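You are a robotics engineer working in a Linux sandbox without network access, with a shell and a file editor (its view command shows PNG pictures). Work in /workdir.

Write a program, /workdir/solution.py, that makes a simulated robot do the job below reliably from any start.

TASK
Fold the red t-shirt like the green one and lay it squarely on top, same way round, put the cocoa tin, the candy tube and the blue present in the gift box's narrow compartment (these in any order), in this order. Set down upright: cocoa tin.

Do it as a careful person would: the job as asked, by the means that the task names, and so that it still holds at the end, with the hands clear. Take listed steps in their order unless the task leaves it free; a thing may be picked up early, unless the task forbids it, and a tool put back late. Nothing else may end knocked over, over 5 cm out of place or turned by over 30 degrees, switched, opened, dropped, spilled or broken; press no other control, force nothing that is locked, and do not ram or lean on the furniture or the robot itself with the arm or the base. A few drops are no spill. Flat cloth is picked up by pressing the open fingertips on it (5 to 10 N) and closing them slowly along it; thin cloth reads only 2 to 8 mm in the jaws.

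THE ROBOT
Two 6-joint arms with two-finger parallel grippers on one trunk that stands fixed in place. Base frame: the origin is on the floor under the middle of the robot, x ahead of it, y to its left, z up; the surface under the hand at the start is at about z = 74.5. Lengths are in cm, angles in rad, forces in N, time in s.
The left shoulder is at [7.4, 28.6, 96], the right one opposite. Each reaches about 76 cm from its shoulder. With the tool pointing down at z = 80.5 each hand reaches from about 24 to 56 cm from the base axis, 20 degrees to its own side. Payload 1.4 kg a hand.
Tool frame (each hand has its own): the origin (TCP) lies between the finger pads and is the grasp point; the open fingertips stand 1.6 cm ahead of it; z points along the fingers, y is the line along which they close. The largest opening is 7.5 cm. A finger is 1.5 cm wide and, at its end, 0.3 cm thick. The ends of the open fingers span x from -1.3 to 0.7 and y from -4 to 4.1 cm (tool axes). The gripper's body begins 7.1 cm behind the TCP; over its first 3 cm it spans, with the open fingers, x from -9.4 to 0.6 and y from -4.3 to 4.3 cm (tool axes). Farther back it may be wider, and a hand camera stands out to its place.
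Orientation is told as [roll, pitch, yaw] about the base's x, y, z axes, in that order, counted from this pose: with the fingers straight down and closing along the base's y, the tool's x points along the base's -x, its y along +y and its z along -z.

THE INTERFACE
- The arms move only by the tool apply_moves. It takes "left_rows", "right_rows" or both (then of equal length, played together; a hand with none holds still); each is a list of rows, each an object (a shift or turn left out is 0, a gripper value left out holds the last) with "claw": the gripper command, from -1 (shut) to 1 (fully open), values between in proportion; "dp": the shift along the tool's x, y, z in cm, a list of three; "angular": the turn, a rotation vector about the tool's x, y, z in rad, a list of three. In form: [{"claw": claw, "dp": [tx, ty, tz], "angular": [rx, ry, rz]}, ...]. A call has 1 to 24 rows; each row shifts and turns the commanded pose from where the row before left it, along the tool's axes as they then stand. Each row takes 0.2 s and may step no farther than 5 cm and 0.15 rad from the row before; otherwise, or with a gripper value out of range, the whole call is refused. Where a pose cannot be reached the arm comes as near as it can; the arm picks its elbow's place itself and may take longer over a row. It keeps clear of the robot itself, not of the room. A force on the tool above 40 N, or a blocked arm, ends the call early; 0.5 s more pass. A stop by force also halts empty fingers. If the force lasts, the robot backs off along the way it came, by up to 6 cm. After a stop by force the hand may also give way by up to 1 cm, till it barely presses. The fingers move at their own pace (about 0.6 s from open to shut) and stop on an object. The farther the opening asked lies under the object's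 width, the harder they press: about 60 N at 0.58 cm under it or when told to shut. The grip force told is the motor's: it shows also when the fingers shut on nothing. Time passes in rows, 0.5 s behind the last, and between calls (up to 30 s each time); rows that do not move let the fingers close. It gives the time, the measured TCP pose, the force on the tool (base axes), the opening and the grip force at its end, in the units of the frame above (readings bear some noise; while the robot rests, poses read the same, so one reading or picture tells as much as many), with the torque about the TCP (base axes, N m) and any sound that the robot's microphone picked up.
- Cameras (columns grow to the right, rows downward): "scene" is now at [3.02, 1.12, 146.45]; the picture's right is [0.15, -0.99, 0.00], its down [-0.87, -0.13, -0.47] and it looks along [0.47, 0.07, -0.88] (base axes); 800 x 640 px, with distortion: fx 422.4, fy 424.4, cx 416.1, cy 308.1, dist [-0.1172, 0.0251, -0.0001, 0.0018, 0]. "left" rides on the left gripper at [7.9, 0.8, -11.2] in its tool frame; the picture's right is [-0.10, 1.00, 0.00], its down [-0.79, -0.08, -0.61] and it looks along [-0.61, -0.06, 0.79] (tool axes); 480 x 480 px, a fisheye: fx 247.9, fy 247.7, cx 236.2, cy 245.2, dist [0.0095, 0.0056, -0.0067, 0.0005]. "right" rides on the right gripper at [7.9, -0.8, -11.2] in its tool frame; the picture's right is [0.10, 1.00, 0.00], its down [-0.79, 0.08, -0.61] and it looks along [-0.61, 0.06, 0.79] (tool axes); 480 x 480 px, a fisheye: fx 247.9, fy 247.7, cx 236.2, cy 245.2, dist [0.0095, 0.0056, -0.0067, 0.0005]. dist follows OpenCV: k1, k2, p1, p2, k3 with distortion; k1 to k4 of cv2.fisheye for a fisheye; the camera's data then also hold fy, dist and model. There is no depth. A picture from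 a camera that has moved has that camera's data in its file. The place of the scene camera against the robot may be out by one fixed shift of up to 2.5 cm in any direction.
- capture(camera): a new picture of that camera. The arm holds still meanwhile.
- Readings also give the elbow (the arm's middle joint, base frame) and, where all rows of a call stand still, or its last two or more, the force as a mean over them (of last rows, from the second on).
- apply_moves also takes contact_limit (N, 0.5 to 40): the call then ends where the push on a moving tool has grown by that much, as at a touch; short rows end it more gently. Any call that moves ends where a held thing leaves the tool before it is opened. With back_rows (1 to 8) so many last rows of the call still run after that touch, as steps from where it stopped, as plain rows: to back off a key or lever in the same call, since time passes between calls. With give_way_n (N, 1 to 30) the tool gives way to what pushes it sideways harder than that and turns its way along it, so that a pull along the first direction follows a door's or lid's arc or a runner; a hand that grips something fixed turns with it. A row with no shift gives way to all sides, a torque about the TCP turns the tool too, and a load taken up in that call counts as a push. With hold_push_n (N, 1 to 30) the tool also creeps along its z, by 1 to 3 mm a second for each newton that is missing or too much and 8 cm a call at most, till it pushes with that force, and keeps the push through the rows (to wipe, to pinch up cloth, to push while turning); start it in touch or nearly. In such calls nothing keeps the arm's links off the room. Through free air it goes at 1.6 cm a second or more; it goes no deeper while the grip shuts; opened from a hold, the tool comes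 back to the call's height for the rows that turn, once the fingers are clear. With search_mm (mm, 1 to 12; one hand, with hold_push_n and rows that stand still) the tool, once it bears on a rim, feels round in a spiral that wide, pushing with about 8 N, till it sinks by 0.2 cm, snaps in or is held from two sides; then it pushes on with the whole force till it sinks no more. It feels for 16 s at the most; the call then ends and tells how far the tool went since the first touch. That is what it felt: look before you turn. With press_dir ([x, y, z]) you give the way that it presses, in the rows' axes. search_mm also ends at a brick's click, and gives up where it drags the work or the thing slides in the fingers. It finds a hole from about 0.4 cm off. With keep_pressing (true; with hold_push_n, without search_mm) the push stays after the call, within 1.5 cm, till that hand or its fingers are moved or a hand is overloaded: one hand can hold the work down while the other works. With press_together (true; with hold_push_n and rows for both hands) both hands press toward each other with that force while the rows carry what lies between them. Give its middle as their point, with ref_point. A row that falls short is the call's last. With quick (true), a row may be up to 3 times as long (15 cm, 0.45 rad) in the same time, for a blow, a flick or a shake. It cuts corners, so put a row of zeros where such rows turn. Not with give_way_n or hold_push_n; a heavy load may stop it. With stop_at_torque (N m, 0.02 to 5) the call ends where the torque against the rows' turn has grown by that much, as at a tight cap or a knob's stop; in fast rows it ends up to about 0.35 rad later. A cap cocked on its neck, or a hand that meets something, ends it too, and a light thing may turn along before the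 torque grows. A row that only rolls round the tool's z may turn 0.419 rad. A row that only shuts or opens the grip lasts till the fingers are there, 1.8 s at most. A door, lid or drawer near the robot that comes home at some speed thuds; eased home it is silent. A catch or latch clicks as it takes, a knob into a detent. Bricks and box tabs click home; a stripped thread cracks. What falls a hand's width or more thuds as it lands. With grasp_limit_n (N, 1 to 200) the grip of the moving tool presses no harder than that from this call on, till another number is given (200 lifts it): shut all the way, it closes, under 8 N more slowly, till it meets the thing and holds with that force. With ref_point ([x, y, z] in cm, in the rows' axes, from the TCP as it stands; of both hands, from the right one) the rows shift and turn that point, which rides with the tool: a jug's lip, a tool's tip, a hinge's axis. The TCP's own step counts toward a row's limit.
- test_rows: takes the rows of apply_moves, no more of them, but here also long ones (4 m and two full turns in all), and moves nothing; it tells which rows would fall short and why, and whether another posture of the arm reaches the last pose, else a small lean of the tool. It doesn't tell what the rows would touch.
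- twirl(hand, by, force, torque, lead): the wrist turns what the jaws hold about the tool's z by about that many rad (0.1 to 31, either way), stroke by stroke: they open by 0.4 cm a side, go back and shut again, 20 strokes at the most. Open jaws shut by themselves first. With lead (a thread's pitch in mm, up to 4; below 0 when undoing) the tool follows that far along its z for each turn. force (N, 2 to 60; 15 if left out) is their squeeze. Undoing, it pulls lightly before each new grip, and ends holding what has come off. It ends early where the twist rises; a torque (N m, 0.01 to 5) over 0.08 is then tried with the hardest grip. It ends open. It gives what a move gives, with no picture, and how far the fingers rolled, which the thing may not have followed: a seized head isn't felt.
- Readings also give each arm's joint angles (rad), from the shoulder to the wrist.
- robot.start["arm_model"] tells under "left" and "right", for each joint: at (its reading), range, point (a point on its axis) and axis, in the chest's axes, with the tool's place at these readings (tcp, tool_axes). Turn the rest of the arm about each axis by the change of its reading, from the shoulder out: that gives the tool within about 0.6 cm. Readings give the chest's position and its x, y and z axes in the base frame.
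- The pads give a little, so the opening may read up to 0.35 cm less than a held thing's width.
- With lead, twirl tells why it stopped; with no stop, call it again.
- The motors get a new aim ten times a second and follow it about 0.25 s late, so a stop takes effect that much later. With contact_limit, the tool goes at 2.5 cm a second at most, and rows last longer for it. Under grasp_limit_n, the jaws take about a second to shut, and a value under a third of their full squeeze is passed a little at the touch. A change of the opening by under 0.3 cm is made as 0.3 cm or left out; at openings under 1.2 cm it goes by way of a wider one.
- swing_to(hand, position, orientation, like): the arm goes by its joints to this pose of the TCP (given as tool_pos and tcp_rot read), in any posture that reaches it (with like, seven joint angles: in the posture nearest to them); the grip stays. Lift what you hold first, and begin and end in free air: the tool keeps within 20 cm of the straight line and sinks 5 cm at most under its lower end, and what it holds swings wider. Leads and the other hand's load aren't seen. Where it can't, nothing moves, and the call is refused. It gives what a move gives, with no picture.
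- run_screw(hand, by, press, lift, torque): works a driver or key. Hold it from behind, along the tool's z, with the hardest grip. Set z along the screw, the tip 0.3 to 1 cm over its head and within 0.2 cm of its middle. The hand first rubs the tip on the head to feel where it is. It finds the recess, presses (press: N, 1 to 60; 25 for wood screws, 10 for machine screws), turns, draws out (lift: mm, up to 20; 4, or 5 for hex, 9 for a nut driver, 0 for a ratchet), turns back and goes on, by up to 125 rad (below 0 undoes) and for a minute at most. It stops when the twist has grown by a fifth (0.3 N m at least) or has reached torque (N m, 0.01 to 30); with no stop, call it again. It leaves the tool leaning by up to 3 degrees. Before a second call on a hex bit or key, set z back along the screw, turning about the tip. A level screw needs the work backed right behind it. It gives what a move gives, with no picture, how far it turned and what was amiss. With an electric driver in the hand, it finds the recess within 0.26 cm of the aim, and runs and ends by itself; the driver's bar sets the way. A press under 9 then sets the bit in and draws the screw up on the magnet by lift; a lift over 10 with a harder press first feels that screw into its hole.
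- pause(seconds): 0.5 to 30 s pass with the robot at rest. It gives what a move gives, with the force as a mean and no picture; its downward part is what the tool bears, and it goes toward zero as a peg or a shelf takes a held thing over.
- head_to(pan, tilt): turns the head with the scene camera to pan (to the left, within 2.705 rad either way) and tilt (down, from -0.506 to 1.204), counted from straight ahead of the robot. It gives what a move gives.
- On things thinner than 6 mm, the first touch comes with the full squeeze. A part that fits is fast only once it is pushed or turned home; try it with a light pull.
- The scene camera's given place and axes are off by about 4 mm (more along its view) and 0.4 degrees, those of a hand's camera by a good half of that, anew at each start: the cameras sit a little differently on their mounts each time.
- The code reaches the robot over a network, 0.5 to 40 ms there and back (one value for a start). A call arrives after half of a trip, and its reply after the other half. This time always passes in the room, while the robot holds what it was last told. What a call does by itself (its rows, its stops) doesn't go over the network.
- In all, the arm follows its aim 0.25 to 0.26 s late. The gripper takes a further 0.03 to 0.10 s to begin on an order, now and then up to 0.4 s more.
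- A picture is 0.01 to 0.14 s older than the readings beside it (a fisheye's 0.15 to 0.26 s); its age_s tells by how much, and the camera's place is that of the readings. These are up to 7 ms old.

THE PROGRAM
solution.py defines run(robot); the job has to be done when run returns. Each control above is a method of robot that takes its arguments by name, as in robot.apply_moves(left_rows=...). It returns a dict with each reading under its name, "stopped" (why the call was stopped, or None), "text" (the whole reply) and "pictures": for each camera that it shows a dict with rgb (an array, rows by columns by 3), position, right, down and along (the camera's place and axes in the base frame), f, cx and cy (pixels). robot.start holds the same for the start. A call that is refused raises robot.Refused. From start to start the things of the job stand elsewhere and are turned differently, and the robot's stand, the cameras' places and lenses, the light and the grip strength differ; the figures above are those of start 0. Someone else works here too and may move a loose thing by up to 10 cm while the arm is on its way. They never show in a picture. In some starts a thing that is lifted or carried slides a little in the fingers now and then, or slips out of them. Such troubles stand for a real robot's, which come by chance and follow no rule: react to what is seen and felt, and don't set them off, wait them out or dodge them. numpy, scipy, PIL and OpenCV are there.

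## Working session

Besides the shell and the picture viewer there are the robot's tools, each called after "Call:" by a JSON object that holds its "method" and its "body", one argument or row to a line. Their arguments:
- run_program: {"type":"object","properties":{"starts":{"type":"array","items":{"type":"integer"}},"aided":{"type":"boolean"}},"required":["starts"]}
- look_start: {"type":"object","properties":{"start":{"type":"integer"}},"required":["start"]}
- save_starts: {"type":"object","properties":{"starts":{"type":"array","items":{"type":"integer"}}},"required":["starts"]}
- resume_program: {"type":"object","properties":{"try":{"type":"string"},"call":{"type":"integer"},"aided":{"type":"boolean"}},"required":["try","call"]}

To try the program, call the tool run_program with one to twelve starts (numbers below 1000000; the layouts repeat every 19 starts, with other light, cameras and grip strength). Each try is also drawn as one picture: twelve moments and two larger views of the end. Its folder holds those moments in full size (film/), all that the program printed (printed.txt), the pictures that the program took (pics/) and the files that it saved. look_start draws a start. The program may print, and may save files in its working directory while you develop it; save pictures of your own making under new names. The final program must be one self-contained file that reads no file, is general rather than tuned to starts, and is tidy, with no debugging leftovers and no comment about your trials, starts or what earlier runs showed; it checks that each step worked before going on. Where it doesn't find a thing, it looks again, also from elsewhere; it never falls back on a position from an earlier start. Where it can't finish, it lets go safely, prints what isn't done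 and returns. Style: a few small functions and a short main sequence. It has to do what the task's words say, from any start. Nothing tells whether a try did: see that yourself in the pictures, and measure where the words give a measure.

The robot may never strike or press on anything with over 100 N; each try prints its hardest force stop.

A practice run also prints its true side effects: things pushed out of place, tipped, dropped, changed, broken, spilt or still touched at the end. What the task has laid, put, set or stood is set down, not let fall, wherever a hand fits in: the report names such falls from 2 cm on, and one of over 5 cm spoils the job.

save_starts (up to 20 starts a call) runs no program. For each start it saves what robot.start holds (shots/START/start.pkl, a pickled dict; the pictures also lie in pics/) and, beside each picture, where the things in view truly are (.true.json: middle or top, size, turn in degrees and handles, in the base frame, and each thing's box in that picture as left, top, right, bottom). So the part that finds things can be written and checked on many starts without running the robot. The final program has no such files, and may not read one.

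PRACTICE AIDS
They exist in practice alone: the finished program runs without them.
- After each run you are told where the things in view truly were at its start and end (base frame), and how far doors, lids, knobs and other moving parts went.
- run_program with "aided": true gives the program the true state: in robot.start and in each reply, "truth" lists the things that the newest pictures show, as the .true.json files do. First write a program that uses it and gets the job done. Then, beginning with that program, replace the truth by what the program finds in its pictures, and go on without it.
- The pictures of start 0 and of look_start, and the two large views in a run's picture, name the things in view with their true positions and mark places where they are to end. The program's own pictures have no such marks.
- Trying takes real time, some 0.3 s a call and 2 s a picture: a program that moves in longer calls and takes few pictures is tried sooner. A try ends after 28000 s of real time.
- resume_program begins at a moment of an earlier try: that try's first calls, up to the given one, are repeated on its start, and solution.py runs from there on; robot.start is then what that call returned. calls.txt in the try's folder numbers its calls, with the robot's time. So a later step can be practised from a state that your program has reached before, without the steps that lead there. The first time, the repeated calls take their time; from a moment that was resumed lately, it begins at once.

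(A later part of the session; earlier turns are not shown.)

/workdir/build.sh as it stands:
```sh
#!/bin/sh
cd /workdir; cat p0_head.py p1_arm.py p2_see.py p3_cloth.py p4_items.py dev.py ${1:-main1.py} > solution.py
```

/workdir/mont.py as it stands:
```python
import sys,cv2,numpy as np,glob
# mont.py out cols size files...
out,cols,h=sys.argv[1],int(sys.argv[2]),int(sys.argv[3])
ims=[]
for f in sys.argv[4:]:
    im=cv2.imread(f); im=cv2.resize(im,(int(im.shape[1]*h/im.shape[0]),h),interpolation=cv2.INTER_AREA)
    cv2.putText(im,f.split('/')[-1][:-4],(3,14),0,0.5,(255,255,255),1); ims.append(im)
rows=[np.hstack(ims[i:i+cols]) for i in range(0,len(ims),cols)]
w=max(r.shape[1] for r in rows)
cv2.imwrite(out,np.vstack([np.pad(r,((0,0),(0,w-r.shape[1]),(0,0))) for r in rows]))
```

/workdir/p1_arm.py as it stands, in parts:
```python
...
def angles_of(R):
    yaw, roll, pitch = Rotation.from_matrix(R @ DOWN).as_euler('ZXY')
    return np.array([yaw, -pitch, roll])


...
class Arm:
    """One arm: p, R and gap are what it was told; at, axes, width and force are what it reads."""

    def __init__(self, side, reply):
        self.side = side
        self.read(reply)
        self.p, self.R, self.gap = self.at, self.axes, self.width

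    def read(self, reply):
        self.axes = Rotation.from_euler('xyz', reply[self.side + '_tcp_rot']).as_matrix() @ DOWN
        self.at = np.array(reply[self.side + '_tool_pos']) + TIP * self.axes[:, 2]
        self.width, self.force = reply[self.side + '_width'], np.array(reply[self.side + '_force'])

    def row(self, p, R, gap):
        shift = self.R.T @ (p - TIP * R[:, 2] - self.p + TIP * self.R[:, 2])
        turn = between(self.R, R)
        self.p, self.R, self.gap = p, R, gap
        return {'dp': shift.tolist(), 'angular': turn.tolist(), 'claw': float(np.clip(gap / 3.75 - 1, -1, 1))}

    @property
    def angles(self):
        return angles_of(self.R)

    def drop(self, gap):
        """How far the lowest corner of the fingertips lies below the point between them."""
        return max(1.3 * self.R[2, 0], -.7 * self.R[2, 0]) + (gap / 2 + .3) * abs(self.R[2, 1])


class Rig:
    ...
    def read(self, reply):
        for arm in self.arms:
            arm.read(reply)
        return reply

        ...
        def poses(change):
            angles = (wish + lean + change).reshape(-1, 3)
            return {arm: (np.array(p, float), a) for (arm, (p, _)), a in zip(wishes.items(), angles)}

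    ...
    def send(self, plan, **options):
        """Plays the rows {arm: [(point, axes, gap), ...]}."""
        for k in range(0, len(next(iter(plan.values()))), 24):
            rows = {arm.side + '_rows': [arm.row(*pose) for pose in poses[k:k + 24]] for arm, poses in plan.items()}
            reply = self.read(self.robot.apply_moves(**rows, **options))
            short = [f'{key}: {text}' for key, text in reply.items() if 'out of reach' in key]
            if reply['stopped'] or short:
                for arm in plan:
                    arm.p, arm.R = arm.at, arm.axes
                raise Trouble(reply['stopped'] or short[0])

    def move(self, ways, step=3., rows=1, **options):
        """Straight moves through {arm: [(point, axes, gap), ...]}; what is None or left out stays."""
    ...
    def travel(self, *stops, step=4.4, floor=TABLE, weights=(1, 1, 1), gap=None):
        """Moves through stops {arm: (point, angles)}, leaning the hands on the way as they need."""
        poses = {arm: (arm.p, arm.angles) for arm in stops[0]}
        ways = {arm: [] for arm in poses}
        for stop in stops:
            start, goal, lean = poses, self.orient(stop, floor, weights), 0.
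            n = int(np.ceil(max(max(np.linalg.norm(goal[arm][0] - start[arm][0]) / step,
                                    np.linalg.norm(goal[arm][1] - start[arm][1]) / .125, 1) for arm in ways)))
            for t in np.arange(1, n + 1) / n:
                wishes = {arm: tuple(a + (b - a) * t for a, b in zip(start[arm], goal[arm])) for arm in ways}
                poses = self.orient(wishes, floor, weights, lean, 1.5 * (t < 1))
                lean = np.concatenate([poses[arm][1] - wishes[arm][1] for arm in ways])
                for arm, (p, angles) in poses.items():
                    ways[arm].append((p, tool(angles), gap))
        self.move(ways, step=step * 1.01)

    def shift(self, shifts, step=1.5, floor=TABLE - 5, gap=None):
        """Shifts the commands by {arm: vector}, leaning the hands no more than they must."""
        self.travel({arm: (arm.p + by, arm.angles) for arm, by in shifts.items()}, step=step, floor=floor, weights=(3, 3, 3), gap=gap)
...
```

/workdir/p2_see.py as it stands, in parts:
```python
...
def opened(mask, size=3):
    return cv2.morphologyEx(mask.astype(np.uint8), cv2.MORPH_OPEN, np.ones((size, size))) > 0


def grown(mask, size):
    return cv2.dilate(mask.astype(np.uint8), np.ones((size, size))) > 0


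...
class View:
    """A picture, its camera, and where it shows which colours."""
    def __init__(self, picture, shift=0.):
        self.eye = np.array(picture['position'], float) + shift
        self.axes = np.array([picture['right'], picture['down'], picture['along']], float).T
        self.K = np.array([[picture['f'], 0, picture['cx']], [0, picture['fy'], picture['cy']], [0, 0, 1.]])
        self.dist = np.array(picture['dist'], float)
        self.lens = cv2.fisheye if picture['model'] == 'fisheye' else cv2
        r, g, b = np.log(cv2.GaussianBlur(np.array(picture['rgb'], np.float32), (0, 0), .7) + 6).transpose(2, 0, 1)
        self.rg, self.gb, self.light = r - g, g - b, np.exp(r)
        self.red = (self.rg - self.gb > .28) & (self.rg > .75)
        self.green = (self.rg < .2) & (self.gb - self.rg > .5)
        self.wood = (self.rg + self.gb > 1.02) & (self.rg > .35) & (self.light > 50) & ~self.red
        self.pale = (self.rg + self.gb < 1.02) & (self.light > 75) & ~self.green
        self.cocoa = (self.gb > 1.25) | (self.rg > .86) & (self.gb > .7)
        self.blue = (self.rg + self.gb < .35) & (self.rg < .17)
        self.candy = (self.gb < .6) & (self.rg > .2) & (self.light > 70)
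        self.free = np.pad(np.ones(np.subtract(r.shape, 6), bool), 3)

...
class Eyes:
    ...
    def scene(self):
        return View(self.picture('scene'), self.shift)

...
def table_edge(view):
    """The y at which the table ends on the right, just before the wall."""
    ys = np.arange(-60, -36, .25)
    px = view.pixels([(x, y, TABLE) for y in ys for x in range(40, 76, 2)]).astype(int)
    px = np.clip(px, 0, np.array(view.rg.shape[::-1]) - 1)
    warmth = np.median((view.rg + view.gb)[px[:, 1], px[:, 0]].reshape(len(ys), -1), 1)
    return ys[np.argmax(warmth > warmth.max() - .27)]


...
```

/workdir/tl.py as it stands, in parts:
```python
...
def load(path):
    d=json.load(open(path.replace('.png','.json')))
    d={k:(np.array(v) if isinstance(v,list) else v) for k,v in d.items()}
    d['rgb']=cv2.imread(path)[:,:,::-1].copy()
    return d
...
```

```bash
cd /workdir; rm /tmp/log.txt; time python3 fake.py 16; cut -c1-170 /tmp/log.txt
```

```text
16
   t=117
true (30.6 18.8 6°) (52.7 -21.4 -14°) (47.9 -20.2 -14°)
shirt (30.6 18.8 6°)
down    t=10 l [28.4 33.8 74.1] d[0. 0. 0.] a[96.  1. -1.] F[-1. -0.  1.] w 3.40 | r [31.6  3.6 72.8] d[0. 0. 0.] a[96. -1. -1.] F[ 0.  0. -2.] w 3.40
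   off [array([-1.2,  0.2]), array([-0.9, -0.5])]
shut    t=11 l [28.4 33.8 74.1] d[0. 0. 0.] a[96.  1. -1.] F[-1. -0.  1.] w 0.30 | r [31.6  3.6 72.8] d[0. 0. 0.] a[96. -1. -1.] F[ 0.  0. -2.] w 0.30
   widths [0.3, 0.3]
aim (8.7 22.1 0°)
upper (8.7 22.1 0°)
there   t=20 l [47.9 36.9 76.1] d[ 0. -0. -0.] a[90. -0. 10.] F[-1. -0.  1.] w 0.30 | r [47.9  7.3 76.1] d[0. 0. 0.] a[90. 15. -7.] F[ 0.  0. -2.] w 0.30
wiped   t=23 l [51.9 36.9 75.2] d[ 0. -0. -0.] a[90. -0. 10.] F[-1. -0.  1.] w 3.00 | r [51.9  7.3 75.3] d[0. 0. 0.] a[ 90.  19. -12.] F[ 0.  0. -2.] w 3.00
pile (47.9 -20.2 -14°)
down    t=33 l [39.1 -0.8 72.6] d[ 0.  0. -0.] a[-30.  -1.   3.] F[-1. -0.  1.] w 3.60
   off [array([-0.4,  0.4])]
shut    t=34 l [39.1 -0.8 72.6] d[ 0.  0. -0.] a[-30.  -1.   3.] F[-1. -0.  1.] w 0.30
   widths [0.3]
there   t=40 l [40.7 26.1 77.5] d[ 0.  0. -0.] a[ 15.  -0. -35.] F[-1. -0.  1.] w 0.30
near 21.5 edge v -9.4..-9.4
down    t=50 l [46.5 13.2 72.9] d[ 0.  0. -0.] a[ 0. -1.  6.] F[-1. -0.  1.] w 6.00
   off [array([-0.4,  0.1])]
shut    t=51 l [46.5 13.2 72.9] d[ 0.  0. -0.] a[ 0. -1.  6.] F[-1. -0.  1.] w 0.30
   widths [0.3]
down    t=61 r [30.6 10.5 72. ] d[0. 0. 0.] a[11. 12.  5.] F[ 0.  0. -2.] w 6.00
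   off [array([-1.5, -2.5])]
shut    t=62 r [30.6 10.5 72. ] d[0. 0. 0.] a[11. 12.  5.] F[ 0.  0. -2.] w 0.30
   widths [0.3]
hinge   t=76 l [ 50.8 -30.2  94.3] d[ 0. -0. -0.] a[-176. -166.  -89.] F[-1. -0.  1.] w 0.30 | r [ 36.5 -26.6  94.3] d[0. 0. 0.] a[ 10.  26. -42.] F[ 0.  0. -2.] w 0.30
laid    t=110 l [ 54.5 -15.4  80. ] d[ 0.  0. -0.] a[-28.  52. -37.] F[-1. -0.  1.] w 0.30 | r [ 40.2 -11.8  80. ] d[0. 0. 0.] a[-16.  32.   2.] F[ 0.  0. -2.] w 0.30
TRUE LAID corners [[-2.2, 69.1], [-31.9, 49.4], [-20.7, 18.0], [14.8, 21.6]] own [[-20.7, 18.0], [-31.9, 49.4], [-2.2, 69.1], [14.8, 21.6]] neck [14.6 48.4] top 75.3
TRUE END corners [[-2.2, 69.1], [-31.9, 49.4], [-20.7, 18.0], [14.8, 21.6]] own [[-20.7, 18.0], [-31.9, 49.4], [-2.2, 69.1], [14.8, 21.6]] neck [14.6 48.4] top 75.3
real	0m9.345s
user	0m9.475s
sys	0m0.064s
```

```bash
cd /workdir; python3 - <<'E'
import re
s=open('p1_arm.py').read()
s=s.replace('''    """One arm: p, R and gap are what it was told; at, axes, width and force are what it reads."""

    def __init__(self, side, reply):
        self.side = side
        self.read(reply)
        self.p, self.R, self.gap = self.at, self.axes, self.width
''','''    """One arm: p, R, angles and gap are what it was told; at, axes, width and force are what it reads."""

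    def __init__(self, side, reply):
        self.side = side
        self.read(reply)
        self.stay()
        self.gap = self.width

    def stay(self):
        self.p, self.R, self.angles = self.at, self.axes, angles_of(self.axes)
''')
s=s.replace('''    @property
    def angles(self):
        return angles_of(self.R)

''','')
s=s.replace("                    arm.p, arm.R = arm.at, arm.axes\n","                    arm.stay()\n")
s=s.replace("        self.move(ways, step=step * 1.01)\n","        self.move(ways, step=step * 1.01)\n        for arm, (_, angles) in poses.items():\n            arm.angles = angles\n")
open('p1_arm.py','w').write(s)
E
./build.sh; rm /tmp/log.txt; python3 fake.py 16 14 18; grep -E "hinge|laid" /tmp/log.txt | cut -c1-170
python3 - <<'E'
import cv2,glob,numpy as np
ims=[]
for d in sorted(glob.glob('/workdir/runs/017_*')):
    f=sorted(glob.glob(d+'/pics/*scene.png'))[1]
    im=cv2.imread(f)[170:470,520:800]
    ims.append(cv2.resize(im,None,fx=2,fy=2,interpolation=cv2.INTER_CUBIC))
cv2.imwrite('/workdir/v/gifts.png',np.vstack([np.hstack(ims[:3]),np.hstack(ims[3:])]))
E
```

```text
16
   t=87
14
   t=83
18
   t=83
hinge   t=76 l [ 50.8 -30.2  94.3] d[-0. -0. -0.] a[-176. -166.  -89.] F[-1. -0.  1.] w 0.30 | r [ 36.5 -26.6  94.3] d[ 0. -0.  0.] a[ 10.  26. -42.] F[ 0.  0. -2.] w 0.3
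laid    t=80 l [ 54.5 -15.4  80. ] d[ 0. -0.  0.] a[-19.  28. -43.] F[-1. -0.  1.] w 0.30 | r [ 40.2 -11.8  80. ] d[ 0. -0.  0.] a[-20.  46.  -9.] F[ 0.  0. -2.] w 0.30
hinge   t=73 l [ 56.2 -21.1  94.3] d[-0. -0. -0.] a[  8.   7. -78.] F[ 0. -0.  0.] w 0.30 | r [ 41.4 -22.6  94.3] d[ 0.  0. -0.] a[16. 23.  5.] F[ 0. -0.  1.] w 0.30
laid    t=77 l [54.6 -5.9 80. ] d[-0. -0. -0.] a[  4.   3. -44.] F[ 0. -0.  0.] w 0.30 | r [39.8 -7.5 80. ] d[ 0.  0. -0.] a[ 22.  32. -16.] F[ 0. -0.  1.] w 0.30
hinge   t=72 l [ 56.1 -28.4  94.3] d[ 0. -0. -0.] a[ 16.  16. -84.] F[0. 0. 1.] w 0.30 | r [ 41.3 -29.9  94.3] d[-0. -0. -0.] a[16. 23.  5.] F[-0. -1. -0.] w 0.30
laid    t=76 l [ 54.5 -13.2  80. ] d[ 0. -0. -0.] a[  6.   8. -46.] F[0. 0. 1.] w 0.30 | r [ 39.7 -14.8  80. ] d[0. 0. 0.] a[ 23.  35. -16.] F[-0. -1. -0.] w 0.30
```

View /workdir/v/gifts.png

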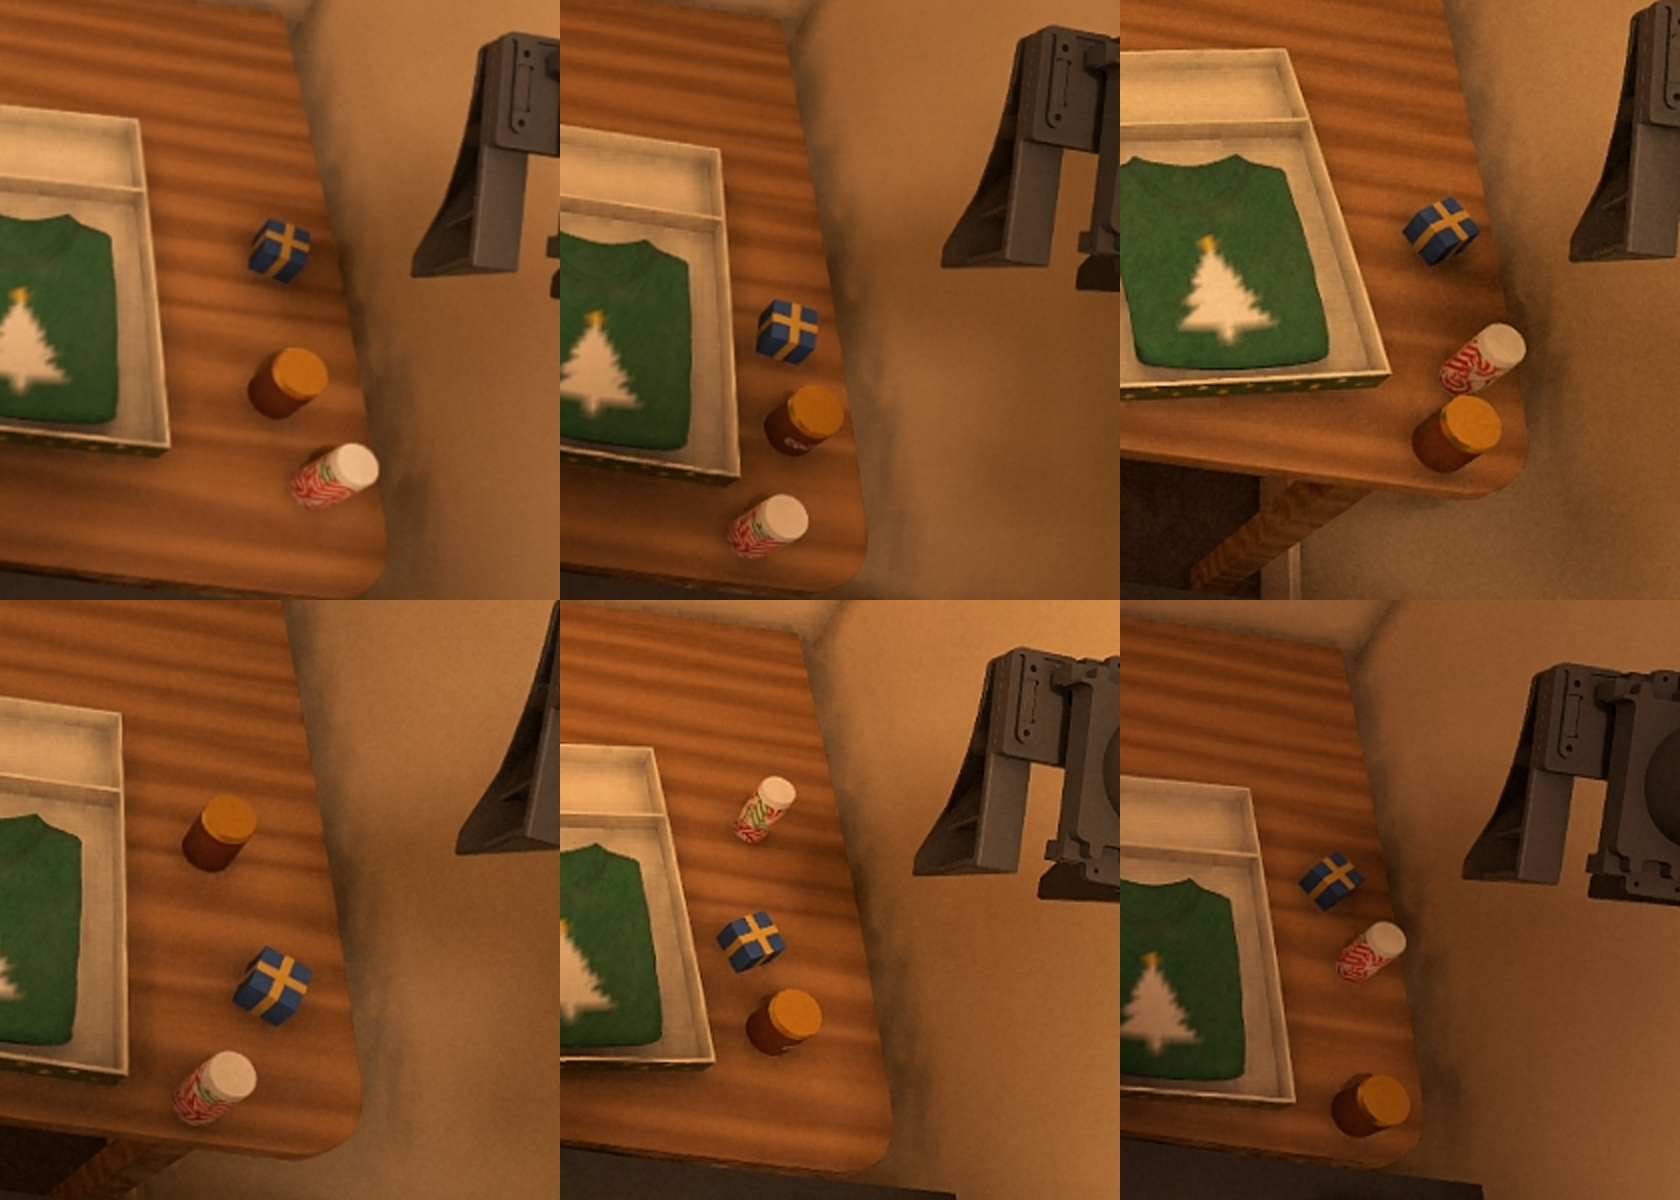

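```bash
cd /workdir; cat > t4.py <<'E'
from tl import *
import glob
exec(open('p0_head.py').read()); exec(open('p2_see.py').read())
for n in range(19):
    o=[]
    for c in ('scene','right','left'):
        v=View(load(f'shots/{n}/pics/000_{c}.png')); m=v.wood&(v.rg+v.gb>1.3)
        o.append('%.2f %.2f %3d'%(np.median(v.rg[m]),np.median(v.gb[m]),np.median(v.light[m])))
    print(n,' | '.join(o))
E
python3 t4.py; python3 mont.py v/m.png 4 400 $(for n in 0 1 4 5 7 9 12 16; do echo shots/$n/pics/000_right.png; done)
```

```text
0 0.61 0.84 138 | 0.60 0.81 131 | 0.61 0.81 191
1 0.63 0.90 130 | 0.64 0.86 131 | 0.59 0.85 165
2 0.66 0.89 130 | 0.62 0.87 124 | 0.60 0.82 194
3 0.63 0.88 127 | 0.61 0.87 129 | 0.58 0.83 140
4 0.64 0.90 150 | 0.60 0.84 164 | 0.60 0.86 182
5 0.63 0.87 147 | 0.64 0.85 126 | 0.61 0.83 178
6 0.66 0.91 159 | 0.58 0.84 158 | 0.57 0.85 164
7 0.67 0.89 112 | 0.58 0.84 135 | 0.63 0.86 162
8 0.59 0.84 137 | 0.63 0.86 134 | 0.63 0.88 137
9 0.65 0.90 138 | 0.62 0.87 109 | 0.62 0.88 142
10 0.63 0.94 133 | 0.60 0.92 142 | 0.63 0.95 166
11 0.59 0.83 141 | 0.63 0.84 151 | 0.61 0.84 140
12 0.63 0.92 139 | 0.63 0.88 156 | 0.61 0.89 154
13 0.61 0.86 150 | 0.62 0.83 144 | 0.62 0.85 150
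14 0.64 0.87 177 | 0.60 0.85 162 | 0.62 0.86 187
15 0.59 0.88 168 | 0.64 0.86 163 | 0.61 0.86 189
16 0.63 0.92 139 | 0.62 0.90 130 | 0.60 0.89 168
17 0.66 0.92 141 | 0.58 0.89 135 | 0.57 0.86 160
18 0.63 0.91 143 | 0.60 0.89 143 | 0.60 0.90 153
```

View /workdir/v/m.png

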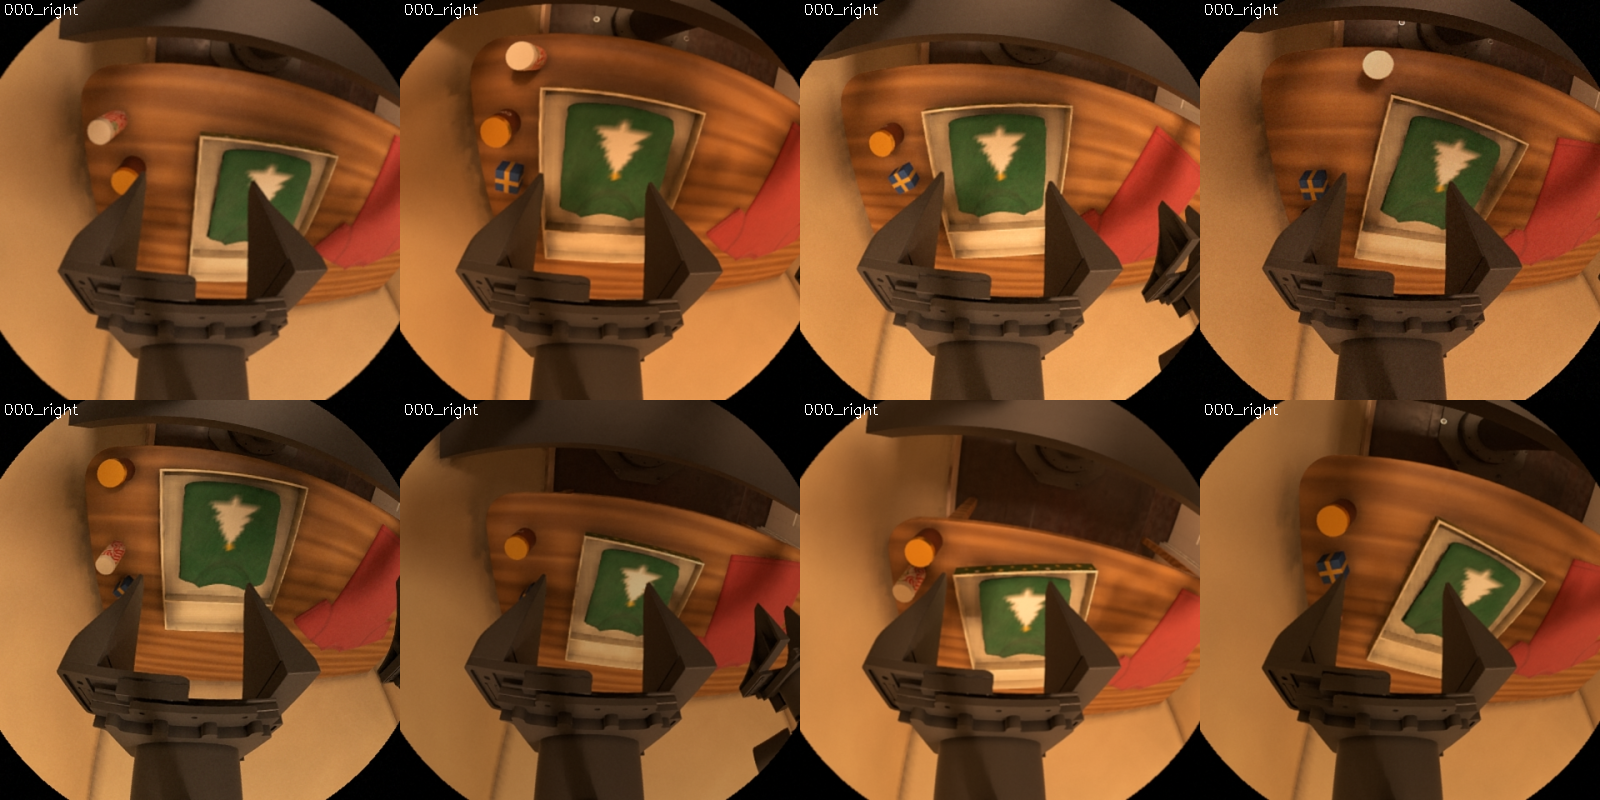

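```bash
cd /workdir; cat > t5.py <<'E'
from tl import *
import glob
exec(open('p0_head.py').read()); exec(open('p2_see.py').read())
ims=[]
for d in sorted(glob.glob('/workdir/runs/017_*')):
    c=load(sorted(glob.glob(d+'/pics/*scene.png'))[1]); v=View(c)
    im=(c['rgb'][:,:,::-1]*.5).astype('uint8')
    candy=(v.gb<.5+.2*np.clip(v.rg-.45,0,.6))&(v.rg>.1)&(v.light>60)
    blue=(v.rg+v.gb<.62)&(v.rg<.25)&(v.gb<.3)
    im[opened(v.cocoa)]=(0,200,255); im[candy]=(255,0,255); im[blue]=(255,200,0)
    ims.append(cv2.resize(im[170:470,520:800],None,fx=2,fy=2,interpolation=cv2.INTER_NEAREST))
cv2.imwrite('/workdir/v/gifts.png',np.vstack([np.hstack(ims[:3]),np.hstack(ims[3:])]))
E
python3 t5.py
```

```text
(no output)
```

View /workdir/v/gifts.png

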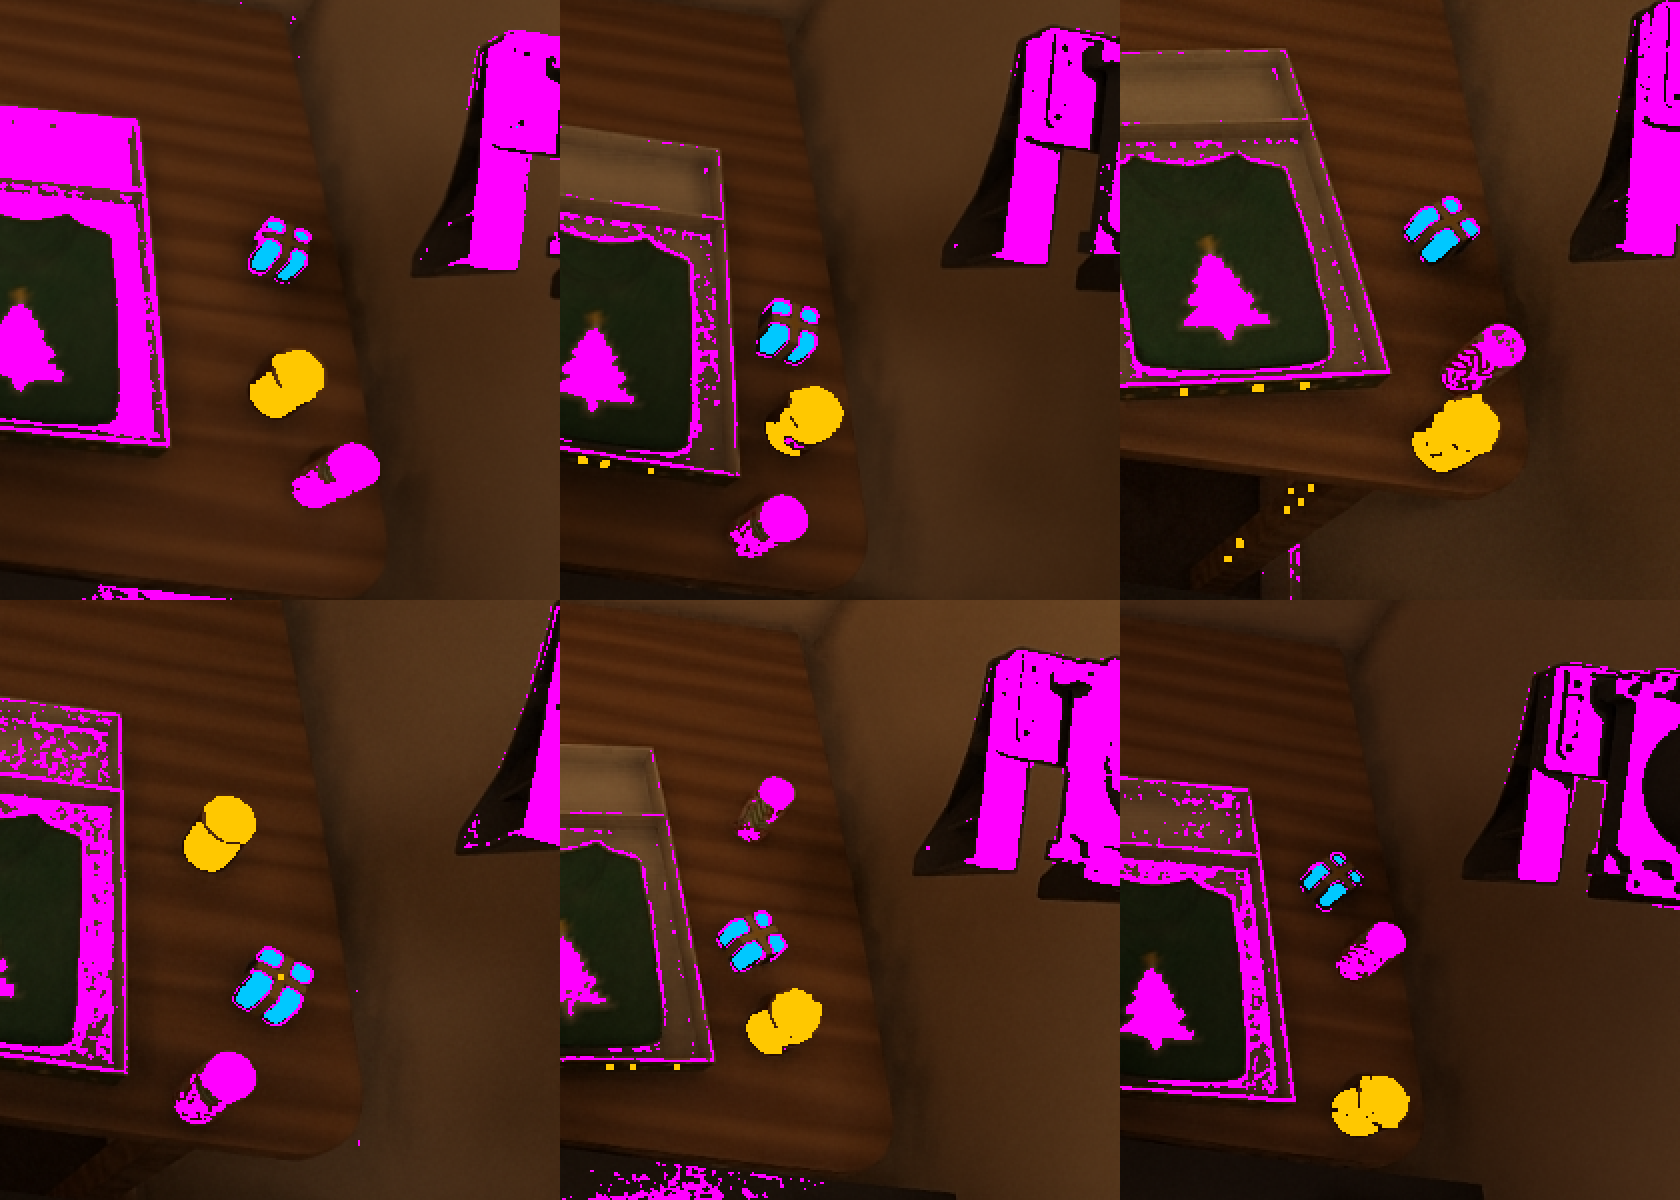

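```bash
cd /workdir; python3 - <<'E'
s=open('p2_see.py').read()
a=s.index("        self.rg, self.gb, self.light = r - g"); b=s.index("        self.free = np.pad")
s=s[:a]+'''        rg, gb, light = r - g, g - b, np.exp(r)
        table = (np.hypot(rg - .62, gb - .87) < .17) & (light > 70)
        if table.sum() > 3000:
            rg, gb = rg + .62 - np.median(rg[table]), gb + .87 - np.median(gb[table])
        self.warmth = rg + gb
        self.red = (rg - gb > .28) & (rg > .75)
        self.green = (rg < .2) & (gb - rg > .5)
        self.wood = (self.warmth > 1.02) & (rg > .35) & (light > 50) & ~self.red
        self.pale = (self.warmth < 1.02) & (light > 75) & ~self.green
        self.cocoa = opened((gb > 1.22) & (rg > .45) | (rg > .85) & (gb > .7))
        self.blue = (self.warmth < .8) & grown(opened((self.warmth < .4) & (rg < .17), 2), 5)
        self.candy = (gb < np.clip(.35 + .45 * rg, .5, .68)) & (rg > .1) & (light > 65) & ~grown(self.blue, 7)
        self.stripes = self.candy & (rg > .55)
'''+s[b:]
s=s.replace("(view.rg + view.gb)[px","view.warmth[px").replace("np.array(view.rg.shape","np.array(view.free.shape")
open('p2_see.py','w').write(s)
E
cat > t5.py <<'E'
from tl import *
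import glob,sys
exec(open('p0_head.py').read()); exec(open('p2_see.py').read())
ims=[]
for f in sys.argv[1:]:
    c=load(f); v=View(c)
    im=(c['rgb'][:,:,::-1]*.6).astype('uint8')
    im[v.cocoa]=(0,200,255); im[v.candy]=(255,0,255); im[v.stripes]=(0,0,255); im[v.blue]=(255,200,0)
    ims.append(cv2.resize(im[170:470,520:800],None,fx=1.4,fy=1.4,interpolation=cv2.INTER_NEAREST) if 'scene' in f else cv2.resize(im[:420,20:412],(392,420)))
cv2.imwrite('/workdir/v/gifts.png',np.vstack([np.hstack(ims[i:i+4]) for i in range(0,len(ims),4)]))
E
python3 t5.py $(for d in runs/017_*; do ls $d/pics/*scene.png | sed -n 2p; done) $(for n in 0 1 4 7 12 16; do echo shots/$n/pics/000_right.png; done)
```

```text
(no output)
```

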